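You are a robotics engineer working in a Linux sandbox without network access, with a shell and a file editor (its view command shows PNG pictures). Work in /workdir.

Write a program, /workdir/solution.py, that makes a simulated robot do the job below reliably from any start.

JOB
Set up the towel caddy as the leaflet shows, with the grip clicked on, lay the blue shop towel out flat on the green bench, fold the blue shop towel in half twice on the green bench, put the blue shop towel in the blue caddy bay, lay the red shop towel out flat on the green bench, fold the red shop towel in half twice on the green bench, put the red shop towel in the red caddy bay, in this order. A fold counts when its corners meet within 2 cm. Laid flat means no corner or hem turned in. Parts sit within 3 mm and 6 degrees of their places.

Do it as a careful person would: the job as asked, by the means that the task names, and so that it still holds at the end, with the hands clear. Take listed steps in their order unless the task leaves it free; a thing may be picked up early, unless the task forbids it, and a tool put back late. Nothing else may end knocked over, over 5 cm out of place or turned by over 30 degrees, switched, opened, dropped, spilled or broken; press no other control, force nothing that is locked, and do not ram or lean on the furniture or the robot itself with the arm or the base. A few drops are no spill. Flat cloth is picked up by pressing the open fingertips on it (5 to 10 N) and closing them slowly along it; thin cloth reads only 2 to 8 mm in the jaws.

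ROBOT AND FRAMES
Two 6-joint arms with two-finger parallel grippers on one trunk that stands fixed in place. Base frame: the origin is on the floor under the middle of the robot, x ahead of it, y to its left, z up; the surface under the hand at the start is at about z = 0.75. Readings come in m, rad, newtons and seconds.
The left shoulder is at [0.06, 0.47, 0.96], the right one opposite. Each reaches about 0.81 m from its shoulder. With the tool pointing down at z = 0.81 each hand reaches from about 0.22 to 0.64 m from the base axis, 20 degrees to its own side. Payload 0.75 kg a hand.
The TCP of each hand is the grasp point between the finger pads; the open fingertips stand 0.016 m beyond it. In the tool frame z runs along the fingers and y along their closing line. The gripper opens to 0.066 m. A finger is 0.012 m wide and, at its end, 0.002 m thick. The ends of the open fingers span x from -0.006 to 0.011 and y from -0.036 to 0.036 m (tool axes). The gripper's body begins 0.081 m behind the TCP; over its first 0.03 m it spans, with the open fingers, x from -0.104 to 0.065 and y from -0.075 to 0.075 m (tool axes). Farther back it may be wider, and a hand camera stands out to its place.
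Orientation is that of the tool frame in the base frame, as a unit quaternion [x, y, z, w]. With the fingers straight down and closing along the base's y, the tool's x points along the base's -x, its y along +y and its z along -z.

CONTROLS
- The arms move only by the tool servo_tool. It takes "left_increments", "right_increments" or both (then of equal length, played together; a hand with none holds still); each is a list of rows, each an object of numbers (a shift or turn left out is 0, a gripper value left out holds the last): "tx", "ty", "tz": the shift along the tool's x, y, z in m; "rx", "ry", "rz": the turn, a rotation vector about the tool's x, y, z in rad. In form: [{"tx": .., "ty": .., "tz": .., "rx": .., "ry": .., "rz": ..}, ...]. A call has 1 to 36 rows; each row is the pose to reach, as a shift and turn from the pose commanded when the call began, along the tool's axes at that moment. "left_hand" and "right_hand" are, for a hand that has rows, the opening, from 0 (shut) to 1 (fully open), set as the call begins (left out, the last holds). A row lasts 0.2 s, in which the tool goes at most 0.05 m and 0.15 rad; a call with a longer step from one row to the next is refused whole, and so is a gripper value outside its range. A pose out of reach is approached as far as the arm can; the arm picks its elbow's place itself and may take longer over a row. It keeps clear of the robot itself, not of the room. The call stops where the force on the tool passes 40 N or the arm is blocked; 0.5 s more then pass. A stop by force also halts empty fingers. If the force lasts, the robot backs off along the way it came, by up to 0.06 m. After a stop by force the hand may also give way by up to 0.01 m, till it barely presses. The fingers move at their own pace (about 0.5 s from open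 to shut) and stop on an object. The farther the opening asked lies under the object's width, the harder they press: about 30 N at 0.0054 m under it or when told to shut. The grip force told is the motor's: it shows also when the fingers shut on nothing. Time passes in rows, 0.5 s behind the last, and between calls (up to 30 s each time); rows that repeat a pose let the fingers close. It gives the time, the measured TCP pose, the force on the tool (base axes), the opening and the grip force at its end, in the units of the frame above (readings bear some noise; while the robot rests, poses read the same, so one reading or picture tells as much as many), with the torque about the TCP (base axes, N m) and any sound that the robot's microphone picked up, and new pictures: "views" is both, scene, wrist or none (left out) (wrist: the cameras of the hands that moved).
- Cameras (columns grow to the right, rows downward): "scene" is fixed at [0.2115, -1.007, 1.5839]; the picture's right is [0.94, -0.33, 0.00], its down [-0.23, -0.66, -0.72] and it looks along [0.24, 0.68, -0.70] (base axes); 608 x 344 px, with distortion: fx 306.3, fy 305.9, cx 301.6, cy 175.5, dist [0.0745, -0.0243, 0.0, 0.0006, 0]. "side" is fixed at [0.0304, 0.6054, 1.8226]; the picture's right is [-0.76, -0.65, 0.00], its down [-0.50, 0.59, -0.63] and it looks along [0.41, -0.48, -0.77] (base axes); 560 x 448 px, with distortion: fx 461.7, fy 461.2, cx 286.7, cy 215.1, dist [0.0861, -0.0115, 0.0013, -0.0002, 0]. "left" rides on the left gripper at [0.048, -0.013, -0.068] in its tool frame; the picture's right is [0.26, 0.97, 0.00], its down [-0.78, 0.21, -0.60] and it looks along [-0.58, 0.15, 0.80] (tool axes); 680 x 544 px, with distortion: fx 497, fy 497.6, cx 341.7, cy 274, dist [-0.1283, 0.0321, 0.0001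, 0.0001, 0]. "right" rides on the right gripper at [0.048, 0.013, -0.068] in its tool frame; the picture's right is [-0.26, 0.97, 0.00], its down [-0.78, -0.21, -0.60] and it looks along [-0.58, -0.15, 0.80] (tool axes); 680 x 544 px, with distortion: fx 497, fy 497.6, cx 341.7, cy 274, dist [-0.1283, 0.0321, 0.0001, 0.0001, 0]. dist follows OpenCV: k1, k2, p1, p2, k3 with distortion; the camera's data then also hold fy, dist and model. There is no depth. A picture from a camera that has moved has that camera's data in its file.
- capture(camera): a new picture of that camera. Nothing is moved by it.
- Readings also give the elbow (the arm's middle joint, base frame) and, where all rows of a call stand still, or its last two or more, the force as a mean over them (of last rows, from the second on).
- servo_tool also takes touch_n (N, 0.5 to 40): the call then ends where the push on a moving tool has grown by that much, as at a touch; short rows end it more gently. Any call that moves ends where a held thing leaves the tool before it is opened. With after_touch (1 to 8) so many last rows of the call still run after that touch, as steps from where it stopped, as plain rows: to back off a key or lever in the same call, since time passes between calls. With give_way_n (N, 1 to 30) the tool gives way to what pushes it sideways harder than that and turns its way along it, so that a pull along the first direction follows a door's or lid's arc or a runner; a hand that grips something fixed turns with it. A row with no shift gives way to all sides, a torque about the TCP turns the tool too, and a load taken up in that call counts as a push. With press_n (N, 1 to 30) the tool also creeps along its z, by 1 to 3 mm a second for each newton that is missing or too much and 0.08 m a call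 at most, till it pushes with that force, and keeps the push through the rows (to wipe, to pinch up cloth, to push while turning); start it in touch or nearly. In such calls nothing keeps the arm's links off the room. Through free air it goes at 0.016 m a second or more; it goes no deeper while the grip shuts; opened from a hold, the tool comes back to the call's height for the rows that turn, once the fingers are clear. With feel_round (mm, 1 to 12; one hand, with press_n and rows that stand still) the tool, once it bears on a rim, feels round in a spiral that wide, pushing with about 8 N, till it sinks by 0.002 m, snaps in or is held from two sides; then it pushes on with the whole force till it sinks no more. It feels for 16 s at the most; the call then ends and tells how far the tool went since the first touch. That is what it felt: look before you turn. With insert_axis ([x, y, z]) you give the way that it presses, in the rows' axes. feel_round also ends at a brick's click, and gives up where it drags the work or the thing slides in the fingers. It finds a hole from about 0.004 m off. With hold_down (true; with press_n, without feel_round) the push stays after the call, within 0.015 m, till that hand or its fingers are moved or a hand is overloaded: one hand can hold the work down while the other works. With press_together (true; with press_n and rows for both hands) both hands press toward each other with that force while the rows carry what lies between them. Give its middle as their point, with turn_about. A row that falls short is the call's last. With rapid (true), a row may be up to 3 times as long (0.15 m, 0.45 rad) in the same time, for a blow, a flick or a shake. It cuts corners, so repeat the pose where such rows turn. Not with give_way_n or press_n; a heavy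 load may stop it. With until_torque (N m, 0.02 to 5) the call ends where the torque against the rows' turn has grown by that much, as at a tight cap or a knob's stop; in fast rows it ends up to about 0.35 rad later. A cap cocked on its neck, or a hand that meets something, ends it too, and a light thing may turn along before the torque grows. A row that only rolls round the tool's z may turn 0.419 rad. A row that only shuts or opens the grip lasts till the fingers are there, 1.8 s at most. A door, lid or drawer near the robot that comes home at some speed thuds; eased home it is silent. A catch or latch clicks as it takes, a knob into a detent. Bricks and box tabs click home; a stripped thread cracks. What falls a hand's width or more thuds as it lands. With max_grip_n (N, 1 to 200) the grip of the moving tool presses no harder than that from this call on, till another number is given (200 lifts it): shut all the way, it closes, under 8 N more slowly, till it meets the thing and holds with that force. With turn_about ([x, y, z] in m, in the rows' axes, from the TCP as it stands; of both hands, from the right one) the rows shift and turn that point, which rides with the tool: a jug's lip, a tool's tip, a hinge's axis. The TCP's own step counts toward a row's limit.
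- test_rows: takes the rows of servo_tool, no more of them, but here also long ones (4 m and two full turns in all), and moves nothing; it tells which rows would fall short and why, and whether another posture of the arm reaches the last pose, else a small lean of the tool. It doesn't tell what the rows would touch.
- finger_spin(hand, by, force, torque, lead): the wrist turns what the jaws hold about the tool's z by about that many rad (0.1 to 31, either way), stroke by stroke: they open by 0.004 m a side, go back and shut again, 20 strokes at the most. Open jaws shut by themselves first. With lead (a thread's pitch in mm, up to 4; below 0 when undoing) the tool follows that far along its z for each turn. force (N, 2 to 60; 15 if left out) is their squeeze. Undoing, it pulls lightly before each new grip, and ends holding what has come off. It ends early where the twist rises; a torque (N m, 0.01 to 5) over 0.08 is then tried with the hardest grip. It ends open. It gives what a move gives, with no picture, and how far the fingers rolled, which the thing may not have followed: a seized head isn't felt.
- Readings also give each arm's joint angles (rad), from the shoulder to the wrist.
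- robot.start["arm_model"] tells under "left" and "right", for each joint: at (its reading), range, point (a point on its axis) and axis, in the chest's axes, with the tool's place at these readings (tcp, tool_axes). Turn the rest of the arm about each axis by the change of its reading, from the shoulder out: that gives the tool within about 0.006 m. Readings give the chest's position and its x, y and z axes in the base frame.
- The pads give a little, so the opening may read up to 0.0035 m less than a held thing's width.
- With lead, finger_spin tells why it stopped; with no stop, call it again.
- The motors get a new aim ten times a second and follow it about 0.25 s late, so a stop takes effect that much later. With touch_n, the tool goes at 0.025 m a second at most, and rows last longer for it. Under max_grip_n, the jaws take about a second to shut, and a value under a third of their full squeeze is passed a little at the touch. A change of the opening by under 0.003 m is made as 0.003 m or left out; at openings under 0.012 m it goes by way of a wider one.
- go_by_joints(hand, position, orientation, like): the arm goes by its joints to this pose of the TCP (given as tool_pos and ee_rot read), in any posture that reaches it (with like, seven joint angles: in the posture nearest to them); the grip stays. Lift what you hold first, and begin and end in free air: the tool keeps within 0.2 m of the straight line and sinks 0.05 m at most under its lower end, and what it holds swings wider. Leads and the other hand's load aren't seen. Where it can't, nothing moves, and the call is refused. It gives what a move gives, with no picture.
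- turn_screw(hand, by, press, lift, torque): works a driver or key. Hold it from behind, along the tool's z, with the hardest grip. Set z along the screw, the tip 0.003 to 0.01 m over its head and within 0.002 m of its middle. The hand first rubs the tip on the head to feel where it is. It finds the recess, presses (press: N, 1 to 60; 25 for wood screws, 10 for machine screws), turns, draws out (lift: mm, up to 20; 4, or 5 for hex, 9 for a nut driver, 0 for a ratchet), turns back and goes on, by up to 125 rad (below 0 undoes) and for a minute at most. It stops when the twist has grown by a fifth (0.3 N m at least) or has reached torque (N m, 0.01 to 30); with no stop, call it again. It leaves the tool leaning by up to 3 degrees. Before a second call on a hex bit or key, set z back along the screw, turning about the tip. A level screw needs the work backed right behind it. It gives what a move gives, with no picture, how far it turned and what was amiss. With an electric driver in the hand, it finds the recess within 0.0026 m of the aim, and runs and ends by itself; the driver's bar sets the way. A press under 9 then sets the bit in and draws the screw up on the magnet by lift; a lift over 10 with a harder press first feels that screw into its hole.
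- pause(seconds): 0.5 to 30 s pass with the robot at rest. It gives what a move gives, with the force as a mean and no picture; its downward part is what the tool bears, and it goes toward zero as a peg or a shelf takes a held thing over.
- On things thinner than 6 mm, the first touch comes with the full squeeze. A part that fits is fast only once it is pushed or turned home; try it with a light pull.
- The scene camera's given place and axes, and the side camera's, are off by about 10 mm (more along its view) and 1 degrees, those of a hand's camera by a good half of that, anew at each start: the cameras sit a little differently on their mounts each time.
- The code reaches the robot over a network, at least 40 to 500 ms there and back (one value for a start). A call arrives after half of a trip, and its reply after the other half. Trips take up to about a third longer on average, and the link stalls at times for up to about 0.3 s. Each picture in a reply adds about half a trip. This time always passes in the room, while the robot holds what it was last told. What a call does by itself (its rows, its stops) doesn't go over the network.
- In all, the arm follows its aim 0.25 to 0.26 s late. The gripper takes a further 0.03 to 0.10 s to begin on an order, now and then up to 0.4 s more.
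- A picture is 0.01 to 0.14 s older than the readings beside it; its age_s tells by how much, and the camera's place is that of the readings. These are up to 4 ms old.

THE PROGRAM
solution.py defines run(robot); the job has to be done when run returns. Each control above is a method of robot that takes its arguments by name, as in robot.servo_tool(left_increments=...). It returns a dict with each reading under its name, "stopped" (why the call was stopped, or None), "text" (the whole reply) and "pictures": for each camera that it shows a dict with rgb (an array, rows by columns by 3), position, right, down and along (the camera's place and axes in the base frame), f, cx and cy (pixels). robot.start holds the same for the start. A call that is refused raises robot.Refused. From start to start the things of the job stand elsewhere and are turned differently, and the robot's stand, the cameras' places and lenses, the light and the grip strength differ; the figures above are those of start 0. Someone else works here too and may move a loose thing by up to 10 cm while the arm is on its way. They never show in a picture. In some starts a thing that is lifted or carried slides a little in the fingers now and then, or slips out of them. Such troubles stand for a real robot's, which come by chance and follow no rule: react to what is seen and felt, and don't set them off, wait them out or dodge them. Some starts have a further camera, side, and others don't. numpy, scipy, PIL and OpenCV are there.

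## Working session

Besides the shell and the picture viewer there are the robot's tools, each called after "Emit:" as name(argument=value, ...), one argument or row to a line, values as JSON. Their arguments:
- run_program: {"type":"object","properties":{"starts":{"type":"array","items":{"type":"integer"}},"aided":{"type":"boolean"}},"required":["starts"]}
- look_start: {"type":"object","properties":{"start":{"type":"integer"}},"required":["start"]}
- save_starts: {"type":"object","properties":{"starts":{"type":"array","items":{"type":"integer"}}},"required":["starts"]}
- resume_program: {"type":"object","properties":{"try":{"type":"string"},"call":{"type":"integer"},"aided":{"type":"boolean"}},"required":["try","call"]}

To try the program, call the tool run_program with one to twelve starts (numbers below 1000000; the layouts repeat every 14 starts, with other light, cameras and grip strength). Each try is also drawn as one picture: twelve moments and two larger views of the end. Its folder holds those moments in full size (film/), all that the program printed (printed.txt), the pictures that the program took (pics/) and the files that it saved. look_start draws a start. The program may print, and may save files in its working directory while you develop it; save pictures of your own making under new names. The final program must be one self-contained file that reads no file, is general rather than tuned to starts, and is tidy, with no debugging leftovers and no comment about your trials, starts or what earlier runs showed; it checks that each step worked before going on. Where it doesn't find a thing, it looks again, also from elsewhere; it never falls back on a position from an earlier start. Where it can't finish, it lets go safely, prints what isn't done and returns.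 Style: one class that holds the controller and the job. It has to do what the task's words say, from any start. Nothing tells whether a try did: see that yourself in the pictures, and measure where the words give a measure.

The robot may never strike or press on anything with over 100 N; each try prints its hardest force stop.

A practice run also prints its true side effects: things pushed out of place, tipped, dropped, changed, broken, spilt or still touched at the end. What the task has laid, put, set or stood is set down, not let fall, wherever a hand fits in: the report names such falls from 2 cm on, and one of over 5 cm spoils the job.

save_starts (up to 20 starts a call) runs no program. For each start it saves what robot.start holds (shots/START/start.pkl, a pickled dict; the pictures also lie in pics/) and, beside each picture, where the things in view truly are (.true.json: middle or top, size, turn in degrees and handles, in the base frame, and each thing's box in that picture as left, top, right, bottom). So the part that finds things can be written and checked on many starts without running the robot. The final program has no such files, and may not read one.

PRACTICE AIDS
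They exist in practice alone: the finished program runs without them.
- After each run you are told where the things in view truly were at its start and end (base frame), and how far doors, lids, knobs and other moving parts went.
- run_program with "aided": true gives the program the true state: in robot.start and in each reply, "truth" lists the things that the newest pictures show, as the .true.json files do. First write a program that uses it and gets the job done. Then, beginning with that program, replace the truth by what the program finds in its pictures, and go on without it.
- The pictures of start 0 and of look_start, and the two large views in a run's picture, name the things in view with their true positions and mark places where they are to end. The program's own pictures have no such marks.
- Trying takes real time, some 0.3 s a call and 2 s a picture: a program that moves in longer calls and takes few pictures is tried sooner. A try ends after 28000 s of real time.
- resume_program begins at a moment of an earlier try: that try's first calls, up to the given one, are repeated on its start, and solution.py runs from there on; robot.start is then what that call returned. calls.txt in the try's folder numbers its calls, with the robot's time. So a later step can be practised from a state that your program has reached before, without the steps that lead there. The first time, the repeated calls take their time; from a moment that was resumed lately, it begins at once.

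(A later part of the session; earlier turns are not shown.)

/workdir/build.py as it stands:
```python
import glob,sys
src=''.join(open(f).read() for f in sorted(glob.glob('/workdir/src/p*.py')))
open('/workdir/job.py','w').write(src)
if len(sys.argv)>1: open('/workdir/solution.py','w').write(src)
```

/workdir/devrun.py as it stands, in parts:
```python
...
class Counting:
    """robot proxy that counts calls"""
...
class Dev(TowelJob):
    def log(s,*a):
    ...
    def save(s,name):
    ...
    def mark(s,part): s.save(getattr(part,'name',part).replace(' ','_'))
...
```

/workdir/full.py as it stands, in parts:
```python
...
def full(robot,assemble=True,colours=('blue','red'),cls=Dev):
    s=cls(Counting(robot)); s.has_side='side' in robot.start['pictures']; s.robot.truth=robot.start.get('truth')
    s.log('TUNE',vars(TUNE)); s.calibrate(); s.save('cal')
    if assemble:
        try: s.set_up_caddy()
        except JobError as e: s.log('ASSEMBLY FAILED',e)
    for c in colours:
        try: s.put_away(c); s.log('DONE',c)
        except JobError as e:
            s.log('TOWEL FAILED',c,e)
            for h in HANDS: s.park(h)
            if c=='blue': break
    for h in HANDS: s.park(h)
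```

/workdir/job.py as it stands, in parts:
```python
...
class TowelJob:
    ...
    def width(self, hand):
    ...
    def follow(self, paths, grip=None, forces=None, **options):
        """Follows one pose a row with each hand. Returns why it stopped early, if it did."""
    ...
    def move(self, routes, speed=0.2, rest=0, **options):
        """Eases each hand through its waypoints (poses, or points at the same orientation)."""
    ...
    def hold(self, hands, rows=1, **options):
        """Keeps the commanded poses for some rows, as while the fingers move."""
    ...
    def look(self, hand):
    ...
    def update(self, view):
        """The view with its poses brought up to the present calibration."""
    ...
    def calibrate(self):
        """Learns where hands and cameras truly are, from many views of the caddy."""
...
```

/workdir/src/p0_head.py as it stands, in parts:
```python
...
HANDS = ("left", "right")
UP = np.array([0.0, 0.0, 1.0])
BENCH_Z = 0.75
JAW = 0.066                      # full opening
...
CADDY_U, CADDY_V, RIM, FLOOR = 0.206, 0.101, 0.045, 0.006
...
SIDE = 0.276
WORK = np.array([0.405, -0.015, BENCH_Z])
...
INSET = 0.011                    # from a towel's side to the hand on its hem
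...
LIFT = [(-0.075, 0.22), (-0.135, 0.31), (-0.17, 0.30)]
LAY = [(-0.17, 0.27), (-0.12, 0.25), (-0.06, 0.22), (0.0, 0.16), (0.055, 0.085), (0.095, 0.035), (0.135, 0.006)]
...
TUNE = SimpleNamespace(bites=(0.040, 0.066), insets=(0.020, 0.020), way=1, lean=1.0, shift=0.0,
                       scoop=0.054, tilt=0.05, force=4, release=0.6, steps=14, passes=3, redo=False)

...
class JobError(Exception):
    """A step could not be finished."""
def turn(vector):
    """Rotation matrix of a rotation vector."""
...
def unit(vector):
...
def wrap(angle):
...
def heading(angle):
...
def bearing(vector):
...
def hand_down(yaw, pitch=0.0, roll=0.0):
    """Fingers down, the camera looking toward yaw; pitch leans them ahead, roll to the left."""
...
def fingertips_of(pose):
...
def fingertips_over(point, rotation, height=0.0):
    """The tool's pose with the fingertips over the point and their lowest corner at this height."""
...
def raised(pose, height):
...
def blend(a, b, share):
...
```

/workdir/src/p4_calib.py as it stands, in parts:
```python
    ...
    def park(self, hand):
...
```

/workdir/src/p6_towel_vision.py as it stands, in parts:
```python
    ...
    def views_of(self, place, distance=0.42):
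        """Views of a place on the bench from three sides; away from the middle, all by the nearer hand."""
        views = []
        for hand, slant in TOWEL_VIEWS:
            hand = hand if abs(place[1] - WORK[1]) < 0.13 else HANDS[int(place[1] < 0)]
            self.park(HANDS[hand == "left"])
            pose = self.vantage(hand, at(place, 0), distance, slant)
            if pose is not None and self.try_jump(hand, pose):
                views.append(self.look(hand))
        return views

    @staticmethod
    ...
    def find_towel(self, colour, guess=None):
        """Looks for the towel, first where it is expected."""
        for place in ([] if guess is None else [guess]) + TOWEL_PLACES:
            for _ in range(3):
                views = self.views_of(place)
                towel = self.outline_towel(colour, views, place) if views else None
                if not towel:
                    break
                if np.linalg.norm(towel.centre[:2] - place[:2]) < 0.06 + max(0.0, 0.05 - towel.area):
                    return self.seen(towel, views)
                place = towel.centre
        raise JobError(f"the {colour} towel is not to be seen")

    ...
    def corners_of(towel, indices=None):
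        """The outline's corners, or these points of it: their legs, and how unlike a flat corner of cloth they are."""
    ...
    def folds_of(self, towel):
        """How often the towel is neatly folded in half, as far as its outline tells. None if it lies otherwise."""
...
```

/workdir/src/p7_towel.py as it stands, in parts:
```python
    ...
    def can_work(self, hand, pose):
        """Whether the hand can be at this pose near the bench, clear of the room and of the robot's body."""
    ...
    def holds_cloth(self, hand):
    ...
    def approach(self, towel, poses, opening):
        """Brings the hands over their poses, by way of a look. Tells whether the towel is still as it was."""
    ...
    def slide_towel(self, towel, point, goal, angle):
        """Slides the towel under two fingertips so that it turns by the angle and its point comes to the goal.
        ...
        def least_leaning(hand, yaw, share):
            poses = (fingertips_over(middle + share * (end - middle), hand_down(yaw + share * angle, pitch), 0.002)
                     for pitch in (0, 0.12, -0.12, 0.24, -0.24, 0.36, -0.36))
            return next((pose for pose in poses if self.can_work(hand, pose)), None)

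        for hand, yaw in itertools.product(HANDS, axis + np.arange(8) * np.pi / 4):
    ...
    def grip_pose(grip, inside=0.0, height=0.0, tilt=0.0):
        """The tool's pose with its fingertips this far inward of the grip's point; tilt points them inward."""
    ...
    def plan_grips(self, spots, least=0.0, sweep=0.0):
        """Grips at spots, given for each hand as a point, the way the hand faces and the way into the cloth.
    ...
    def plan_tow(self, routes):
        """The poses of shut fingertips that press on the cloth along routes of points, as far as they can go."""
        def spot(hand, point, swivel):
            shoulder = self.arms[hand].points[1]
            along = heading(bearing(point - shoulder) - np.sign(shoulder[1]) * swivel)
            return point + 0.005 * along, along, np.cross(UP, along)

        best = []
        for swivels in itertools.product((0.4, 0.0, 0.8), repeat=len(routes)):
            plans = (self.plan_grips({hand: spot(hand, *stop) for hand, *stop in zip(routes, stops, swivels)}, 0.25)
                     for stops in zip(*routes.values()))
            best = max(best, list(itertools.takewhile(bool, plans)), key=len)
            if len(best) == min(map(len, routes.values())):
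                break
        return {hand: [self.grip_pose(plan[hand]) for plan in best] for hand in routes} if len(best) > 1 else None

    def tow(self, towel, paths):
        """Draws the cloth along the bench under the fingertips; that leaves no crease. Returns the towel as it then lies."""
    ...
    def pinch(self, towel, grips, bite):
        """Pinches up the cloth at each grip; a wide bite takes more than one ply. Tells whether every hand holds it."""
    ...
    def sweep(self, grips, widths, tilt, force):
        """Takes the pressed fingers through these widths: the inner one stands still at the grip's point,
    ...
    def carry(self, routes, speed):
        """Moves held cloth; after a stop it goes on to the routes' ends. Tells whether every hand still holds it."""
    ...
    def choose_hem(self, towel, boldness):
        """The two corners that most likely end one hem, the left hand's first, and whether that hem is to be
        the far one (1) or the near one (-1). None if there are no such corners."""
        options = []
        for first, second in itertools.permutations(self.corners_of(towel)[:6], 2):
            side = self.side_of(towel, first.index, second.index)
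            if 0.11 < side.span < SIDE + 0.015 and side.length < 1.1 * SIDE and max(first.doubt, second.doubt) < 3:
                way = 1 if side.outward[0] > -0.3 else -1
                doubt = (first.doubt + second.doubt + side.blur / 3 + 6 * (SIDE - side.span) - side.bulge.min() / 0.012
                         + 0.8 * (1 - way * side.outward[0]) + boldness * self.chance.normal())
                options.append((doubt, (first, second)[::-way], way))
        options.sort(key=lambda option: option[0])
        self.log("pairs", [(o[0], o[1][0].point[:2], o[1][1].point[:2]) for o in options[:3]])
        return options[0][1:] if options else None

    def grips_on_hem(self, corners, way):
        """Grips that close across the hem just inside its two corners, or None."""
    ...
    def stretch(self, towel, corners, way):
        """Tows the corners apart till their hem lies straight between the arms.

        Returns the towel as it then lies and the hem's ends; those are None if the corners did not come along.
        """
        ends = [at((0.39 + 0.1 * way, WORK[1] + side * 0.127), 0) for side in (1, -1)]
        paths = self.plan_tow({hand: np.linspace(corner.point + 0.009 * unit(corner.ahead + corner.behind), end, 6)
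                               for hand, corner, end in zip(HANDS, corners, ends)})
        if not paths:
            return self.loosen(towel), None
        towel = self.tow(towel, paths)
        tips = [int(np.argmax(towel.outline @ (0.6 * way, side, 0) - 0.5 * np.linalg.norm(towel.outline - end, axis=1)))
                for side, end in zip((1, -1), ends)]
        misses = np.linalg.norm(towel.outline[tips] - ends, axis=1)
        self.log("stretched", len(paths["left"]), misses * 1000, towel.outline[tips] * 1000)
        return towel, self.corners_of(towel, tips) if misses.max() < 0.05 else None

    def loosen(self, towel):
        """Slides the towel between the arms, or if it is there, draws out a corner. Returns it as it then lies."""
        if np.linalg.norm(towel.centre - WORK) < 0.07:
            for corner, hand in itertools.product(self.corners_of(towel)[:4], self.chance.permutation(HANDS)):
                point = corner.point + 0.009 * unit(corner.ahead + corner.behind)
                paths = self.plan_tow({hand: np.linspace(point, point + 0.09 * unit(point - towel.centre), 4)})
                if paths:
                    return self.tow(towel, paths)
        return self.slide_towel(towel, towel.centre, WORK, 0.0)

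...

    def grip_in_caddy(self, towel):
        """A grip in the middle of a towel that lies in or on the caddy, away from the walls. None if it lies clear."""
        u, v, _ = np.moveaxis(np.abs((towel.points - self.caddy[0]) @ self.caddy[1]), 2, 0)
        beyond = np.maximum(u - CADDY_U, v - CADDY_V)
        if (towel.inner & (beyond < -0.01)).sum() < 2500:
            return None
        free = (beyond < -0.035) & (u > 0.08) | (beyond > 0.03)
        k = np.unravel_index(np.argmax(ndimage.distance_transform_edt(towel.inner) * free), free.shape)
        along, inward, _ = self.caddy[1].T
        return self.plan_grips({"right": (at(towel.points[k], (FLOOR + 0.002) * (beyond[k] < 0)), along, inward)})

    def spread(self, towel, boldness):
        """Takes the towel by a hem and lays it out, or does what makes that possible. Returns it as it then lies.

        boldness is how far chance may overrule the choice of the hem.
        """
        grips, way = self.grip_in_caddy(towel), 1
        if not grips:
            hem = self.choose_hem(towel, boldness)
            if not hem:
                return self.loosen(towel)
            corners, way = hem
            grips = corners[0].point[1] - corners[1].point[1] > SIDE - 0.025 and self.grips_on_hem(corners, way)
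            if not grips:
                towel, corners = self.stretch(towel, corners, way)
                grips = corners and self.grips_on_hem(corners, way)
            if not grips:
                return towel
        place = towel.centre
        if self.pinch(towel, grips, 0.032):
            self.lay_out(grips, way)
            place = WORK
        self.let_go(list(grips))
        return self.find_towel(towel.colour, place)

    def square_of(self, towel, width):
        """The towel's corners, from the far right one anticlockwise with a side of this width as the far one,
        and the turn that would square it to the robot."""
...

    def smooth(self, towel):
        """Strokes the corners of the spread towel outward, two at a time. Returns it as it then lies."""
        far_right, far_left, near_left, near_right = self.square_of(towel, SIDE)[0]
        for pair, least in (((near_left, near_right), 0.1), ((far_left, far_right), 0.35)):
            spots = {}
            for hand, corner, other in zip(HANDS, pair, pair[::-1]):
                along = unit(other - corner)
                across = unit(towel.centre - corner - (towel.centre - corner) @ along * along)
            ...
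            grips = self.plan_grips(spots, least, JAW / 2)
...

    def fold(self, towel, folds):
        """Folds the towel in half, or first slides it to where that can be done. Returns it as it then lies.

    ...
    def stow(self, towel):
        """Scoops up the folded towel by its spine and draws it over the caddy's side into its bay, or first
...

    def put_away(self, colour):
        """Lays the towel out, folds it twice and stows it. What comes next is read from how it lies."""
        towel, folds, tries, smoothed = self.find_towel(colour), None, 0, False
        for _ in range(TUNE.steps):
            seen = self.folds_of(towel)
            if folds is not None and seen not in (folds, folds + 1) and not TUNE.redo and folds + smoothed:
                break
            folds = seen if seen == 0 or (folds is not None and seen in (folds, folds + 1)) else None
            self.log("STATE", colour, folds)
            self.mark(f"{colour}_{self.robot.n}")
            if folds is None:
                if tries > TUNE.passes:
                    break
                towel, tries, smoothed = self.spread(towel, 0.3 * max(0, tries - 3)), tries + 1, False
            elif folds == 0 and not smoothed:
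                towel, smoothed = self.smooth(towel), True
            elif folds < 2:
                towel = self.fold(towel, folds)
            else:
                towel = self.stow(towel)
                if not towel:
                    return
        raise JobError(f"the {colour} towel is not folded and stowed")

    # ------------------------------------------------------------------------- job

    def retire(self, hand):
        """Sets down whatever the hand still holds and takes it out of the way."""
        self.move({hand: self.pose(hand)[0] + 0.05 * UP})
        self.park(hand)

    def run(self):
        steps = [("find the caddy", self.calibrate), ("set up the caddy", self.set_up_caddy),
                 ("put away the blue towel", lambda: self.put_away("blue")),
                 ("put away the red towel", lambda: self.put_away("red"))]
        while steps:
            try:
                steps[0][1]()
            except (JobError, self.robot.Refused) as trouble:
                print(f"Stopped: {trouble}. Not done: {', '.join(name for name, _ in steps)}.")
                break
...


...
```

```bash
cd /workdir && python3 - <<'E'
import re
p='src/p7_towel.py'; s=open(p).read()
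def rep(a,b,n=1):
    global s
    assert s.count(a)==n,(a,s.count(a)); s=s.replace(a,b)
rep("""            return next((pose for pose in poses if self.can_work(hand, pose)), None)
""","""            return next((pose for pose in poses if self.can_work(hand, pose) and self.can_work(hand, raised(pose, 0.1))), None)
""")
rep("""                doubt = (first.doubt + second.doubt + side.blur / 3 + 6 * (SIDE - side.span) - side.bulge.min() / 0.012
                         + 0.8 * (1 - way * side.outward[0]) + boldness * self.chance.normal())
""","""                doubt = (first.doubt + second.doubt + side.blur / 5 + 15 * side.bulge.max() - 33 * side.bulge.min()
                         + 0.3 * (1 - way * side.outward[0]) - 1.5 * side.span + boldness * self.chance.normal())
""")
rep("""            plans = (self.plan_grips({hand: spot(hand, *stop) for hand, *stop in zip(routes, stops, swivels)}, 0.25)
                     for stops in zip(*routes.values()))
""","""            plans = (self.plan_grips({hand: spot(hand, *stop) for hand, *stop in zip(routes, stops, swivels)}, 0.25)
                     for stops in zip(*routes.values()) if min(stop[0] for stop in stops) > 0.26)
""")
a=s.index("    def loosen(self"); b=s.index("    def grip_in_caddy")
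s=s[:a]+'''    def tease(self, towel, corners):
        """Draws out the first of these corners that a hand can reach. Returns the towel as it then lies."""
        for corner in corners:
            point = corner.point + 0.009 * unit(corner.ahead + corner.behind)
            route = np.linspace(point, point - TUNE.tease * unit(corner.ahead + corner.behind), 3)
            for hand in HANDS[::1 if point[1] > WORK[1] else -1]:
                paths = point[0] > 0.26 and self.plan_tow({hand: route})
                if paths:
                    return self.tow(towel, paths)
        return towel

    def lay_out(self, grips, way):
        """Lifts the held hem till the towel hangs, draws it taut and lays it down away from the robot (way 1)
        or toward it (-1)."""
        def route(stops, half):
            pitch = 0.2 + 7 * max(0.0, 0.1 - half) * (len(grips) - 1)
            return {hand: [fingertips_over((x, WORK[1] + side * half),
                                           turn([0, -far * (way < 0), 0]) @ hand_down(-side * np.pi / 2, pitch + 0.5 * far), height)
                           for run, height in stops for x in [WORK[0] + way * run]
                           for far in [np.clip(x - 0.35, 0, 1) * (0.3 + 7 * height)]]
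                    for hand in grips for side in [1 if hand == "left" else -1]}

        def half_span():
            tips = [fingertips_of(self.pose(hand)) for hand in grips]
            return np.linalg.norm(tips[0] - tips[-1]) / 2

        widest = (SIDE / 2 - INSET - 0.001) * (len(grips) - 1)
        half = min(half_span(), widest)
        self.carry({hand: [raised(self.arms[hand].goal, 0.06)] + stops for hand, stops in route(LIFT[:1], half).items()}, 0.2)
        while half < widest and half - half_span() < 0.004:
            half = min(half + 0.006, widest)
            self.follow({hand: stops * 2 for hand, stops in route(LIFT[:1], half).items()})
            self.log("taut", half * 1000, half_span() * 1000)
        half = min(half, half_span() + 0.003)
        self.carry(route(LIFT[1:], half), 0.2)
        self.log("hanging", half * 1000, [self.width(hand) for hand in grips])
        self.hold(list(grips), 3)
        self.carry(route(LAY, half), 0.15)
        self.laid = way * heading(0.0)

'''+s[b:]
rep("""            return self.loosen(towel), None
""","""            return self.slide_towel(towel, towel.centre, WORK, 0.0), None
""")
a=s.index("        grips, way = self.grip_in_caddy(towel), 1"); b=s.index("        place = towel.centre\n        if self.pinch(towel, grips, 0.032)")
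s=s[:a]+'''        grips, way = self.grip_in_caddy(towel), 1
        if not grips:
            if np.linalg.norm(towel.centre - WORK) > 0.15:
                if TUNE.tease:
                    towel = self.tease(towel, self.corners_of(towel)[:1])
                return self.slide_towel(towel, towel.centre, WORK + [TUNE.back, 0, 0], TUNE.first)
            hem = self.choose_hem(towel, boldness)
            if not hem:
                return self.tease(towel, self.chance.permutation(self.corners_of(towel)[:3]))
            (left, right), way = hem
            grips = TUNE.direct and self.grips_on_hem((left, right), way)
            if not grips and TUNE.direct and towel.area < 0.04 and not boldness:
                angle = wrap(-np.pi / 2 - bearing(right.point - left.point))
                return self.slide_towel(towel, (left.point + right.point) / 2, WORK + [0.06 * way - 0.03, 0, 0], TUNE.spin * angle)
            if not grips:
                towel, corners = self.stretch(towel, (left, right), way)
                grips = corners and self.grips_on_hem(corners, way)
                TUNE.direct = True
            if not grips:
                return towel
'''+s[b:]
a=s.index("    def smooth(self"); b=s.index("    def fold(self")
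s=s[:a]+'''    def smooth(self, towel, far):
        """Strokes the two near or far corners of the spread towel outward. Returns it as it then lies."""
        far_right, far_left, near_left, near_right = self.square_of(towel, SIDE)[0]
        pair, spots = (far_left, far_right) if far else (near_left, near_right), {}
        for hand, corner, other in zip(HANDS, pair, pair[::-1]):
            along = unit(other - corner)
            across = unit(towel.centre - corner - (towel.centre - corner) @ along * along)
            inward, along = np.cos(0.6) * across + np.sin(0.6) * along, np.cos(0.6) * along - np.sin(0.6) * across
            spots[hand] = (corner + 0.003 * along + 0.048 * inward, along, inward)
        grips = self.plan_grips(spots, 0.35 if far else 0.1, JAW / 2)
        self.log("smooth", grips and [grip.pitch for grip in grips.values()])
        if grips and self.approach(towel, {hand: self.grip_pose(grip) for hand, grip in grips.items()}, 0.0):
            self.sweep(grips, np.linspace(0.004, 0.064, 6), -0.015, 3)
            self.move({hand: self.pose(hand)[0] + 0.08 * UP for hand in HANDS}, speed=0.15)
        return self.find_towel(towel.colour, towel.centre)

'''+s[b:]
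a=s.index("    def put_away(self"); b=s.index("    def run(self)")
s=s[:a]+'''    def put_away(self, colour):
        """Lays the towel out, folds it twice and stows it. What comes next is read from how it lies."""
        towel, folds, tries, strokes = self.find_towel(colour), None, 0, 0
        for _ in range(TUNE.steps):
            seen = self.folds_of(towel)
            if folds is not None and seen not in (folds, folds + 1) and not TUNE.redo and folds:
                break
            folds = seen if seen == 0 or (folds is not None and seen in (folds, folds + 1)) else None
            self.log("STATE", colour, folds)
            self.mark(f"{colour}_{self.robot.n}")
            try:
                if folds is None:
                    if tries > TUNE.passes:
                        break
                    tries, strokes = tries + 1, 0
                    towel = self.spread(towel, 0.3 * max(0, tries - 5))
                elif folds == 0 and strokes < 2:
                    strokes += 1
                    towel = self.smooth(towel, strokes == 2)
                elif folds >= TUNE.until:
                    return
                elif folds < 2:
                    towel = self.fold(towel, folds)
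                else:
                    towel = self.stow(towel)
                    if not towel:
                        return
            except (JobError, self.robot.Refused) as trouble:
                self.log("TROUBLE", trouble)
                self.set_down()
                towel = self.find_towel(colour, towel.centre)
        raise JobError(f"the {colour} towel is not folded and stowed")

    def set_down(self):
        """Lowers whatever cloth the hands hold, lets it go and takes them out of the way."""
        holding = [hand for hand in HANDS if self.holds_cloth(hand)]
        for hand in holding:
            pose = self.pose(hand)
            u, v, _ = np.abs((fingertips_of(pose) - self.caddy[0]) @ self.caddy[1])
            lowest = BENCH_Z + 0.015 + RIM * (u < CADDY_U + 0.04 and v < CADDY_V + 0.04)
            self.try_move(hand, raised(pose, min(0.0, lowest - fingertips_of(pose)[2])))
        for hand in holding:
            self.hold([hand], 2, grip={hand: 0.5})
        for hand in HANDS:
            if self.pose(hand)[0][2] < BENCH_Z + 0.1:
                self.try_move(hand, raised(self.pose(hand), 0.07))
            self.park(hand)

    def try_move(self, hand, pose):
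        """Moves as far toward the pose as the hand can reach."""
        start = self.pose(hand)
        for share in (1.0, 0.7, 0.4):
            try:
                return self.move({hand: blend(start, pose, share)}, 0.1)
            except (JobError, self.robot.Refused):
                continue
        return None

    # ------------------------------------------------------------------------- job

    def retire(self, hand):
        """Sets down whatever the hand still holds and takes it out of the way."""
        self.move({hand: self.pose(hand)[0] + 0.05 * UP})
        self.park(hand)

'''+s[b:]
open(p,'w').write(s)
p='src/p6_towel_vision.py'; s=open(p).read()
rep("""                views.append(self.look(hand))
        return views
""","""                if self.width(hand) < 0.06:
                    self.hold([hand], grip={hand: 1.0})
                views.append(self.look(hand))
        return views
""")
open(p,'w').write(s)
p='src/p0_head.py'; s=open(p).read()
rep("steps=14, passes=3, redo=False)","steps=14, passes=3, redo=False, until=3,\n                       tease=0.06, back=0.0, first=0.0, direct=True, spin=1.0)")
open(p,'w').write(s)
E
python3 build.py; cat src/p4_calib.py | sed -n 1,115p; cat src/p5_caddy.py
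```

```text
    # ----------------------------------------------------------------- calibration

    def park(self, hand):
        if np.linalg.norm(self.pose(hand)[0] - PARKED[hand]) > 0.02:
            self.jump(hand, (np.array(PARKED[hand]), hand_down(0.0)))

    @staticmethod
    def search_caddy(view):
        """The rough pose that best matches the caddy's colours, anywhere on the bench."""
        step, points = 0.006, grid((0.0, -0.9), (1.0, 0.7), 0.006, 0.02)
        pixels = pixels_of(view, points)
        maps = {kind: sample(view.masks[kind], pixels) for kind in ("wood", "green", "red", "blue")}
        maps["tray"] = maps["wood"] - maps["green"]
        x, y = np.mgrid[-44:45, -44:45] * step
        best = (-np.inf,)
        for yaw in np.arange(-3.1, 3.2, 0.07):
            u, v = x * np.cos(yaw) + y * np.sin(yaw), y * np.cos(yaw) - x * np.sin(yaw)
            beyond = np.maximum(np.abs(u) - CADDY_U, np.abs(v) - CADDY_V)
            kernels = {"tray": 2.0 * (beyond < 0) - (beyond < 0.03)}
            kernels.update({colour: 2.0 * (np.abs(u - middle) < 0.025) * (np.abs(v) < 0.055)
                            for colour, middle in LABELS.items()})
            score = sum(cv2.filter2D(maps[kind], -1, kernel) for kind, kernel in kernels.items())
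            best = max(best, (float(score.max()), int(score.argmax()), yaw))
        return at(points.reshape(-1, 3)[best[1]], 0), turn([0, 0, best[2]])

    def sight_caddy(self, view, guess, doubt=0.025):
        """The best fit of the caddy's edges near a guessed pose, or None."""
        starts = [compose(guess, (doubt * np.array([u, v, 0]), np.eye(3)))
                  for u, v in ((0, 0), (1, 0), (-1, 0), (0, 1), (0, -1))[:5 if doubt else 1]]
        fits = [self.fit_model(view, start, self.caddy_edges, (30, 16, 8, 4, 3)[0 if doubt else 2:],
                               [0.03] * 3 + [0.1] * 3) for start in starts]
        return max((fit for fit in fits if fit and fit.support > 70), key=lambda fit: fit.support, default=None)

    def sight_fingers(self, view):
        """The camera's pose in the tool frame, from the fingers' outline. None if that is unclear."""
        fit = self.fit_model(view, view.tool, lambda eye: self.finger_edges(view.width), (80, 50, 30, 16, 8, 4, 3),
                             [0.01] * 3 + [0.02] * 3)
        return fit if fit and fit.support > max(50, 0.85 * fit.traced) else None

    def solve_calibration(self, sights, finger_sights):
        """Joint offsets, camera mounts, shoulder poses and the caddy's place that explain the fits.

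        Returns each sight's misfit in standard deviations.
        """
        def whitener(fit, floor):
            covariance = 0.15 * np.linalg.inv(fit.information + np.eye(6)) + np.diag(np.repeat(floor, 3) ** 2)
            return np.linalg.cholesky(np.linalg.inv(covariance)).T

        def misfits(x):
            for arm, own in zip(self.arms.values(), (x[:17], x[17:34])):
                tilt = turn([own[15], own[16], 0])
                arm.offset, arm.mount, arm.lost = own[:6], nudge(arm.read_mount, own[6:12]), True
                arm.base = (own[12:15] + arm.points[1] - tilt @ arm.points[1], tilt)
            self.caddy = (at(guess[0][:2] + x[34:36], 0), turn([0, 0, bearing(guess[1][:, 0]) + x[36]]))
            rows = []
            for fit, weight in zip(sights + finger_sights, weights):
                arm = self.arms[fit.view.hand]
                camera = arm.mount
                if len(rows) < len(sights):
                    tool = self.forward(fit.view.hand, fit.view.motors + arm.offset)[0]
                    camera = compose(invert(self.caddy), compose(tool, camera))
                rows.append(weight @ gap(fit.camera, camera))
            return np.r_[np.concatenate(rows), x / spread]

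        guess = sights[0].pose
        weights = [whitener(fit, (0.0003, 0.001)) for fit in sights]
        weights += [whitener(fit, (0.0002, 0.002)) for fit in finger_sights]
        spread = np.r_[np.tile(CALIBRATION_SPREAD, 2), 0.05, 0.05, 0.2]
        x = least_squares(misfits, np.zeros(37), x_scale=spread, max_nfev=6).x
        x = least_squares(misfits, x, x_scale=spread, loss="soft_l1", f_scale=3, max_nfev=8).x
        return np.sqrt((misfits(x)[:6 * len(sights)].reshape(-1, 6) ** 2).mean(1))

    def find_caddy(self):
        """Looks over the bench from high up till the caddy shows."""
        for x, y, yaw in ((0.30, -0.38, 0), (0.32, -0.25, -30), (0.36, -0.42, 40), (0.30, -0.15, 30)):
            self.jump("right", (np.array([x, y, 1.08]), hand_down(np.radians(yaw), np.radians(-25))))
            view = self.look("right")
            sight = self.sight_caddy(view, self.search_caddy(view))
            if sight and sight.support > 180:
                return sight
        raise JobError("the caddy is not to be seen")

    def update(self, view):
        """The view with its poses brought up to the present calibration."""
        arm = self.arms[view.hand]
        view.tool = self.forward(view.hand, view.motors + arm.offset)[0]
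        view.camera = compose(view.tool, arm.mount)
        return view

    def calibrate(self):
        """Learns where hands and cameras truly are, from many views of the caddy."""
        self.park("left")
        for _ in range(3):
            sights, fingers = [self.find_caddy()], []
            views, self.caddy = [sights[0].view], sights[0].pose
            for hand, rows in CADDY_VIEWS.items():
                for row in rows:
                    if self.try_jump(hand, (at(self.caddy[0], 0) + row[:3], hand_down(*np.radians(row[3:])))):
                        views.append(self.look(hand))
                        sights += filter(None, [self.sight_caddy(views[-1], self.caddy)])
                        fingers += filter(None, [self.sight_fingers(views[-1])])
                        misfit = self.solve_calibration(sights, fingers)
                        if misfit.max() > 5:
                            sights.pop(int(np.argmax(misfit)))
                            self.solve_calibration(sights, fingers)
                self.park(hand)
            sights = list(filter(None, [self.sight_caddy(self.update(view), self.caddy, 0) for view in views]))
            misfit = self.solve_calibration(sights, fingers)
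            hands = [fit.view.hand for fit, miss in zip(sights, misfit) if miss < 3.5]
            self.log("calibration", len(views), [fit.support for fit in sights], len(fingers), misfit)
            if all(hands.count(hand) > 3 and any(fit.view.hand == hand for fit in fingers) for hand in HANDS) \
                    and len(hands) > 0.75 * len(views):
                return
        raise JobError("the hands could not be calibrated")

    # ----------------------------------------------------------------------- caddy

    def view_caddy(self, u, v, distance, yaw, pitch):
        """The right hand's view of a place in the caddy's frame, or None where it has no way there."""
        mount = self.arms["right"].mount
        rotation = hand_down(np.radians(yaw), np.radians(pitch)) @ mount[1]
        pose = compose(self.caddy, compose(((u, v, 0.03) - distance * rotation[:, 2], rotation), invert(mount)))
        return self.look("right") if self.clear_of_room(pose) and self.try_jump("right", pose) else None

    def place_caddy(self, pose):
        self.caddy = (at(pose[0], 0), turn([0, 0, bearing(pose[1][:, 0])]))

    def track_caddy(self, view, reaches=(16, 8, 4, 3)):
        """Brings the caddy's place up to date from a view. Tells whether enough of it showed."""
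        fit = self.fit_model(view, self.caddy, self.caddy_edges, reaches, [0.003, 0.003, 1e-5, 1e-4, 1e-4, 0.01])
        if not fit or fit.support < max(40, 0.6 * fit.traced):
            return False
        self.place_caddy(fit.pose)
        return True

    def survey(self, places):
        """Views of places in and round the caddy, with the caddy's own place checked first."""
        for _ in range(3):
            views = list(filter(None, (self.view_caddy(*place) for place in places)))
            sights = [sight for view in views for sight in [self.sight_caddy(view, self.caddy, 0)] if sight]
            sight = max(sights, key=lambda sight: sight.support, default=None)
            if sight and sight.support > 90 and self.track_caddy(sight.view):
                return views
            self.place_caddy(self.find_caddy().pose)
        raise JobError("the caddy is not to be seen")

    def sight_part(self, part, view, guess, spread, reaches=(24, 12, 6, 4, 3), any_colour=False):
        """The fit of a part near a guessed pose, with the share of its silhouette that was found."""
        fit = self.fit_model(view, guess, lambda eye: self.part_edges(part, eye, any_colour), reaches, spread)
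        if fit:
            points = np.concatenate([line.points for line in self.part_edges(part, fit.camera[0])])
            in_sight = sample(view.masks["seen"], project(view, fit.camera, points)[None]).sum()
            fit.share = fit.support / max(in_sight, 0.5 * len(points))
        return fit

    def resight_part(self, part, view, guess, spread, wide):
        """The fit of a part that is most likely still at the guess; it is sought widely only if that fits better."""
        near = self.sight_part(part, view, guess, np.divide(spread, 5), (7, 4, 3))
        far = self.sight_part(part, view, guess, spread, (wide, wide // 2, 8, 4, 3))
        return far if far and far.share > max(0.55, near.share + 0.25 if near else 0) else near

    @staticmethod
    def colour_on(part, view, pose):
        """How much of the part's top has the part's colour, if it is at this pose; None if that is out of sight."""
        (half, _), (_, height) = part.outline[-2:]
        top = [(u * part.thick, v * half, height - 0.005) for u in (-0.25, 0, 0.25) for v in np.linspace(-0.75, 0.75, 9)]
        pixels = project(view, compose(invert(pose), view.camera), top)[None]
        seen = sample(view.masks["seen"], pixels)
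        return (seen * sample(view.masks[part.colour], pixels)).sum() / seen.sum() if seen.mean() > 0.4 else None

    def search_part(self, part, views):
        """Rough poses at which the views show the part standing."""
        step, height, length = 0.002, part.outline[1][1], 2 * part.outline[0][0]
        points = grid((0.16, -0.66), (0.72, 0.1), step, FLOOR + height)
        votes = []
        for view in views:
            pixels = pixels_of(view, points)
            vote = sample(view.masks["seen"], pixels) * (2 * sample(view.masks[part.colour], pixels) - 1)
            if part.colour in LABELS:
                drop = (view.camera[0][2] - BENCH_Z - FLOOR) / (view.camera[0][2] - points[0, 0, 2])
                behind = (view.camera[0] + drop * (points - view.camera[0]) - self.caddy[0]) @ self.caddy[1]
                vote[(np.abs(behind[..., 0] - LABELS[part.colour]) < 0.028) & (np.abs(behind[..., 1]) < 0.058)
                     & (vote > 0)] = 0.3
            votes.append(vote)
        least = np.min(votes, 0)
        shape = np.where(least < -0.5, -1, np.max(votes, 0)).astype(np.float32)
        x, y = np.mgrid[-55:56, -55:56] * step
        yaws, scores = bearing(self.caddy[1][:, 0]) + np.arange(-15, 15) * np.pi / 30, []
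        for yaw in yaws:
            beyond = np.maximum(np.abs(x * np.cos(yaw) + y * np.sin(yaw)) - part.thick / 2,
                                np.abs(y * np.cos(yaw) - x * np.sin(yaw)) - length / 2)
            core, ring = beyond < 0, (beyond > 0.002) & (beyond < 0.01)
            scores.append(cv2.filter2D(shape, -1, core / core.sum() - 0.7 * ring / ring.sum()))
        score, best, poses = np.max(scores, 0), np.argmax(scores, 0), []
        for _ in range(3):
            k = np.unravel_index(score.argmax(), score.shape)
            inside = (np.abs((points[k] - self.caddy[0]) @ self.caddy[1])[:2] < [CADDY_U, CADDY_V]).all()
            poses.append((at(points[k], FLOOR * inside), turn([0, 0, yaws[best[k]]])))
            score[np.linalg.norm(points - points[k], axis=2) < 0.02] = -1
        return poses

    def find_part(self, part):
        """The pose at which the part stands."""
        for places in SURVEYS:
            views = self.survey(places)
            guesses = self.search_part(part, views)
            if part is DIVIDER:
                guesses.append(compose(self.caddy, placed(*SPARE_SLOT)))
            fits = [self.sight_part(part, view, guess, STANDING) for guess in guesses for view in views]
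            self.log(part.name, "find", [fit and round(float(fit.share), 2) for fit in fits])
            fits = [fit for fit in fits if fit and all(
                colour is None or colour > 0.6 for colour in (self.colour_on(part, view, fit.pose) for view in views))]
            best = max(fits, key=lambda fit: fit.share, default=None)
            self.log(part.name, "best", best and self.rel(best.pose))
            if best and best.share > 0.4:
                return best.pose
        raise JobError(f"the {part.name} is not to be seen")

    @staticmethod
    def grasp_of(part):
        """The tool's pose on the part, in the part's frame."""
        return fingertips_at((0, 0, part.hold), hand_down(0.0 if part.by_ends else np.pi / 2, part.pitch))

    @staticmethod
    def play_of(part):
        """The freedoms in which a held part may lie off its place between the fingers."""
        return np.array([1, 0, 1, 0, 1, 0] if part.by_ends else [0, 1, 1, 1, 0, 0])

    def holds(self, part):
        size = 2 * part.outline[0][0] if part.by_ends else part.thick
        return abs(self.width("right") - size + 0.001) < 0.003

    def pick_part(self, part, pose, fixed):
        """Takes the part and lifts it clear of the caddy's rim. Tells whether it is held.

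        fixed says that the part sits in the caddy's slots or on its wall, and so goes with the caddy.
        """
        grasp, inside = self.grasp_of(part), compose(invert(self.caddy), pose)
        self.jump("right", raised(compose(pose, grasp), 0.12))
        self.move({"right": raised(compose(pose, grasp), 0.06)}, grip={"right": 1.0})
        view = self.look("right")
        if fixed:
            if not self.track_caddy(view) and part is DIVIDER:
                return False
            pose = compose(self.caddy, inside)
        else:
            fit = self.resight_part(part, view, pose, STANDING, 24)
            self.log("hover", fit and (fit.share, fit.support, self.rel(fit.pose)))
            if fit and fit.share > 0.6:
                pose = fit.pose
            elif not fit or fit.share < 0.2 or (self.colour_on(part, view, pose) or 0) < 0.8:
                return False
        goal = compose(pose, grasp)
        self.move({"right": raised(goal, 0.035)}, grip={"right": 1.0 if part.by_ends else (part.thick + 0.016) / JAW})
        self.move({"right": goal}, speed=0.08, rest=1)
        self.hold(["right"], grip={"right": 0.0}, max_grip_n=200)
        self.log("shut", self.width("right"), self.rel(compose(self.pose("right"), invert(grasp))))
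        shift = gap(placed(), compose(grasp, compose(invert(self.pose("right")), pose)))
        self.held = compose(invert(grasp), nudge(placed(), shift * self.play_of(part)))
        if self.holds(part):
            self.move({"right": raised(goal, RIM + 0.005)}, speed=0.08)
        return self.holds(part)

    def part_at(self, part, u=0.0, v=0.0, z=0.0, lean=0.0):
        """The tool's pose that has the held part this far off its seat."""
        offset = (np.add(part.seat, (u, v, z)), turn([0, lean, 0]))
        return compose(compose(self.caddy, offset), invert(self.held))

    @staticmethod
    def silhouette(part, view, pose, margin):
        """The pixels that the part covers at this pose."""
        body = [(u * (part.thick / 2 + margin), side * (v + margin), z + margin * np.sign(z - 0.001))
                for v, z in part.outline for u in (-1, 1) for side in (-1, 1)]
        pixels = np.clip(project(view, compose(invert(pose), view.camera), body), -3000, 3000)
        return cv2.fillConvexPoly(np.zeros(view.rgb.shape[:2], np.uint8), cv2.convexHull(pixels.astype(np.int32)), 1) > 0

    def sight_held(self, part, view, bumped):
        """Brings the held part's pose in the tool frame up to date; a bumped clip may have swung between the pads."""
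        def match(pose):
            inside = self.silhouette(part, view, pose, 0.0) & (view.masks["seen"] > 0)
            return 2 * (inside & coloured).sum() - inside.sum()

        guess = compose(view.tool, self.held)
        coloured = cv2.morphologyEx(view.masks[part.colour], cv2.MORPH_CLOSE, np.ones((15, 15))) > 0
        if bumped and part.by_ends:
            best = max((compose(compose(view.tool, (PAD, turn([0, angle, 0]))), compose((-PAD, np.eye(3)), self.held))
                        for angle in np.linspace(0, 2.3 * part.lean, 21)), key=match)
            guess = best if match(best) > 1.15 * match(guess) else guess
        spread = np.where(self.play_of(part), [0.003] * 3 + [0.08] * 3, [0.0001] * 3 + [0.001] * 3)
        fit = self.resight_part(part, view, guess, spread, 48)
        self.log("held", fit and fit.share, fit and gap(placed(), compose(invert(compose(view.tool, self.held)), fit.pose)) * 1000)
        self.held = compose(invert(view.tool), fit.pose if fit and fit.share > 0.55 else guess)

    def carry_part(self, part, bumped):
        """Brings the held part over its seat, by way of a look at the caddy and at the part in the fingers."""
        u, v, z = compose(invert(self.caddy), compose(self.pose("right"), self.held))[0] - part.seat
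        crossing = part.by_ends and (part.pause != 0 or u * part.seat[0] < -0.8 * part.seat[0] ** 2)
        over = max(z, (0.105 if crossing else RIM + 0.012) - part.seat[2], part.entry + 0.02)
        self.move({"right": [self.part_at(part, u, v, over), self.part_at(part, part.pause, 0, over)]}, speed=0.15)
        view = self.look("right")
        self.sight_held(part, view, bumped)
        hidden = self.silhouette(part, view, compose(view.tool, self.held), 0.002)
        for mask in view.masks.values():
            mask[hidden] = 0
        before = self.caddy
        tracked = self.track_caddy(view)
        self.log("track", tracked, gap(before, self.caddy) * 1000)
        self.move({"right": [self.part_at(part, z=over), self.part_at(part, part.beside, 0, part.entry + 0.018, part.lean)]},
                  speed=0.1)
        self.move({"right": self.part_at(part, part.beside, 0, part.entry + 0.003, part.lean)}, speed=0.025)

    def insert_part(self, part, aside):
        """Feels the held part into its place: it sways across the caddy, slides along it and straightens up.

        Tells whether it went in.
        """
        beside, lean, push = part.beside, part.lean, part.feel
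        rim, ledge = part.entry - 0.002, part.entry - part.notch - 0.0006
        keys = [(0, beside, 0, rim + 0.004, lean, 0), (3, beside, 0, rim, lean, 1)]
        keys += [(5 + 2 * k, beside, sway, rim, lean, 2) for k, sway in enumerate((0.002, -0.002, 0.0013, -0.001, 0))]
        keys += [(15, beside, 0, ledge, lean, push), (21, -beside, 0, ledge, lean, push),
                 (26, -0.5 * beside, 0, ledge - 0.001, 0, push), (27, -0.4 * beside, 0, ledge - 0.001, 0, push),
                 (31, 0, 0, ledge - 0.008, 0, 1), (32, 0, 0, ledge - 0.008, 0, 1)]
        marks, *columns = zip(*keys)
        u, v, z, lean, push = (np.interp(np.arange(1, marks[-1] + 1), marks, column) for column in columns)
        path = [self.part_at(part, *row) for row in zip(u, v + aside, z, lean)]
        for rows in (slice(0, 15), slice(15, None)):
            stopped = self.follow({"right": path[rows]}, forces={"right": np.outer(push[rows], -UP)})
            short = self.pose("right")[0][2] - path[rows][-1][0][2]
            self.log("entered", stopped, short * 1000, self.state["right_contact_force"], self.width("right"))
            if stopped or short > (0.002 if rows.start else 0.004) or not self.holds(part):
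                return False
        return True

    def press(self, force):
        """Pushes straight down with growing force, till something clicks. Tells whether it did."""
        (x, y, _), rotation = self.arms["right"].goal
        for push in range(4, force + 1, 4):
            pose = (np.array([x, y, self.pose("right")[0][2] - 0.001]), rotation)
            stopped = self.follow({"right": [pose] * 2}, forces={"right": -push * UP})
            self.log("press", push, self.rel((fingertips_of(self.pose("right")), self.caddy[1]))[0], self.state["right_contact_force"])
            clicked = "heard" in self.state["text"]
            if stopped or clicked:
                break
        self.follow({"right": [self.pose("right")]})
        return clicked

    def push_home(self, part):
        """Pushes on the part's top with the shut fingers. Tells whether it clicked."""
        top = np.add(part.seat, (0, 0, part.outline[-1][1] + 0.004))
        pose = compose(self.caddy, fingertips_at(top, hand_down(0.0, part.pitch)))
        self.move({"right": at(self.pose("right")[0], top[2] + 0.04)})
        self.move({"right": raised(pose, 0.02)}, grip={"right": 0.0})
        self.move({"right": pose}, speed=0.06)
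        return self.press(part.push)

    def settle_clip(self, part):
        """Rocks the clip between the loose fingers till it sinks into its notch, and pushes it home."""
        self.hold(["right"], grip={"right": (2 * part.outline[0][0] + 0.003) / JAW})
        pose, across = self.pose("right"), self.caddy[1][:, 1]
        self.follow({"right": [(pose[0] + 0.001 * sway * across, pose[1])
                               for sway in (2, 4, 4, 1, -2, -4, -4, -1, 2, 2.5, 0, -1, 0)]})
        self.hold(["right"], grip={"right": 1.0})
        return self.push_home(part)

    def fit_part(self, part):
        """Puts the held part in its place and lets go of it. Tells whether it clicked."""
        for attempt, aside in enumerate((0.0, 0.0, 0.003, -0.003, 0.006, -0.006)):
            self.carry_part(part, attempt > 0)
            if not self.holds(part):
                return False
            if self.insert_part(part, aside):
                break
            self.move({"right": self.pose("right")[0] + 0.025 * UP}, speed=0.08)
        else:
            raise JobError(f"the {part.name} does not go into its place")
        self.move({"right": self.part_at(part, 0, aside, 0.005 if part.by_ends else 0.002)}, speed=0.05)
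        if part.by_ends:
            return self.settle_clip(part)
        clicked = self.press(part.push)
        self.hold(["right"], grip={"right": (part.thick + 0.02) / JAW})
        return clicked

    def check_seat(self, part):
        """Looks at the part's place. Tells whether the part is there, and whether it sits right."""
        self.move({"right": at(self.pose("right")[0], 0.15)}, grip={"right": max(self.arms["right"].opening, 0.1)})
        self.hold(["right"], grip={"right": 1.0})
        view = self.survey([part.view])[0]
        seat = compose(self.caddy, placed(*part.seat))
        fit = self.sight_part(part, view, seat, [0.0003, 0.002, 0.002, 0.05, 0.005, 0.005], (8, 5, 4), True)
        colour = self.colour_on(part, view, seat) or 0
        off = gap(placed(), compose(invert(seat), fit.pose)) if fit else np.ones(6)
        self.log("seated", part.name, colour, fit and (fit.share, fit.support), off * 1000)
        return colour > 0.55, colour > 0.55 and bool(fit) and fit.share > 0.55 and abs(off[2]) < 0.0025 and abs(off[3]) < 0.05

    def install(self, part):
        there = False
        for attempt in range(6):
            if there and part is GRIP:
                clicked = self.push_home(part)
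            elif there and part.by_ends and attempt % 3:
                grasp = compose(compose(self.caddy, raised(placed(*part.seat), 0.005)), self.grasp_of(part))
                self.jump("right", raised(grasp, 0.08))
                self.move({"right": [raised(grasp, 0.03), grasp]}, speed=0.08)
                clicked = self.settle_clip(part)
            else:
                pose = compose(self.caddy, raised(placed(*part.seat), 0.005)) if there else self.find_part(part)
                parked = np.abs(compose(invert(self.caddy), pose)[0] - SPARE_SLOT).max() < 0.006 and part is DIVIDER
                pose = compose(self.caddy, placed(*SPARE_SLOT)) if parked else pose
                clicked = self.pick_part(part, pose, there or parked) and self.fit_part(part)
                self.hold(["right"], grip={"right": min(1.0, (self.width("right") + 0.012) / JAW)})
            there, right = self.check_seat(part)
            if clicked and there if part is GRIP else right:
                return
        raise JobError(f"the {part.name} is not in its place")

    def set_up_caddy(self):
        for part in PARTS:
            self.install(part)
            self.mark(part)
```

```bash
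cd /workdir && cat > solution.py <<'E'
import sys; sys.path.insert(0,'/workdir')
from full import *
PLAN={41:'R1',42:'R1',43:'R1',44:'R2',45:'R2',46:'R2',47:'R3',48:'R3',49:'B1',50:'B1',51:'B2',52:'B2'}
V=dict(R1=dict(direct=False),R2={},R3=dict(first=-.8),B1={},B2=dict(tease=0.0))
@guarded
def run(robot):
    p=PLAN[K]; vars(TUNE).update(steps=12,passes=5,until=2 if p[0]=='B' else 0,**V[p])
    s=Dev(Counting(robot)); s.has_side='side' in robot.start['pictures']; s.log(p); s.calibrate(); s.save('cal')
    if p[0]=='R':
        b=s.find_towel('blue'); s.slide_towel(b,b.centre,at((.27,.42),0),0.0)
    s.put_away('red' if p[0]=='R' else 'blue')
E
cat dry2.py | head -40
```

```text
"""kinematic dry run of the cloth code with a drawn towel"""
import sys,os,pickle,json,shutil; sys.path.insert(0,'/workdir')
src=open('/workdir/dry.py').read().split("shutil.rmtree")[0]; ARGS=sys.argv[1:]; sys.argv=sys.argv[:1]; exec(src)
from devrun import *
for a in ARGS: exec(a)
class Dry2(Dry):
    def capture(s,camera):
        o=super().capture(camera); p=o['pictures'][camera]; o['truth']=None
        v=SimpleNamespace(lens=np.array([[p['f'],0,p['cx']],[0,p['fy'],p['cy']],[0,0,1]]),dist=np.array(p['dist']))
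        im=np.zeros((544,680,3),np.uint8); im[:]=(105,120,93)
        P=np.concatenate([np.linspace(a,b,20) for a,b in zip(s.poly,np.roll(s.poly,-1,0))])
        cv2.fillPoly(im,[np.clip(project(v,TowelJob.read_camera(p),P)*16,-50000,50000).astype(np.int32)],(55,90,128),cv2.LINE_AA,4); p['rgb']=im; return o
def sq(x0,x1,y0,y1): return np.array([[x1,y0,.751],[x1,y1,.751],[x0,y1,.751],[x0,y0,.751]])
class D(Dev):
    def truth(s,tag):
        if tag=='laid':
            x=fingertips_of(s.pose('left'))[0]; w=np.ptp(R.poly[:,1])/2; way=TUNE.ways[int(w<.1)][0]
            R.poly=sq(*sorted([x,x-way*.13]),-.015-w,-.015+w)
        if tag=='in bay': R.poly=(sq(-.17,-.03,-.07,.07)-[0,0,.75])@s.caddy[1].T+s.caddy[0]
    def slide_towel(s,T,p,g,a):
        s.pending=(R.poly-p)@turn(a*UP).T+g; return super().slide_towel(T,p,g,a)
    def find_towel(s,*a):
        R.poly=s.__dict__.pop('pending',R.poly); return super().find_towel(*a)
    def lay_out(s,h):
        super().lay_out(h); R.poly=sq(.29,.56,-.152,.122) if len(h)==2 else np.array([[.54,0,.751],[.3,.08,.751],[.2,-.02,.751],[.3,-.08,.751]])
    def mark(s,x): pass
    def survey(s,P): return [s.view_caddy(*p) or print('NO VIEW',p) for p in P]
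    def track_caddy(s,v): return True
shutil.rmtree('/tmp/dry',ignore_errors=True); os.makedirs('/tmp/dry'); os.chdir('/tmp/dry')
for poly in ([[.38,.222],[.33,.25],[.31,.33],[.265,.32],[.27,.19],[.245,.17],[.245,.111],[.3,.111],[.35,.16]],):
    R=Dry2(); R.poly=np.c_[poly,np.full(len(poly),.751)]; s=D(Counting(R))
    for a in s.arms.values(): a.gains=np.ones(3,np.float32)
    try:
        s.caddy=(at((.417,-.388),0),turn([0,0,.07])); s.put_away('blue')
    except Exception: s.log(traceback.format_exc())
print(''.join(l[:200].rstrip()+'\n' for l in open('log.txt') if 'MISS' not in l and 'unmoved' not in l and '~^' not in l))
```

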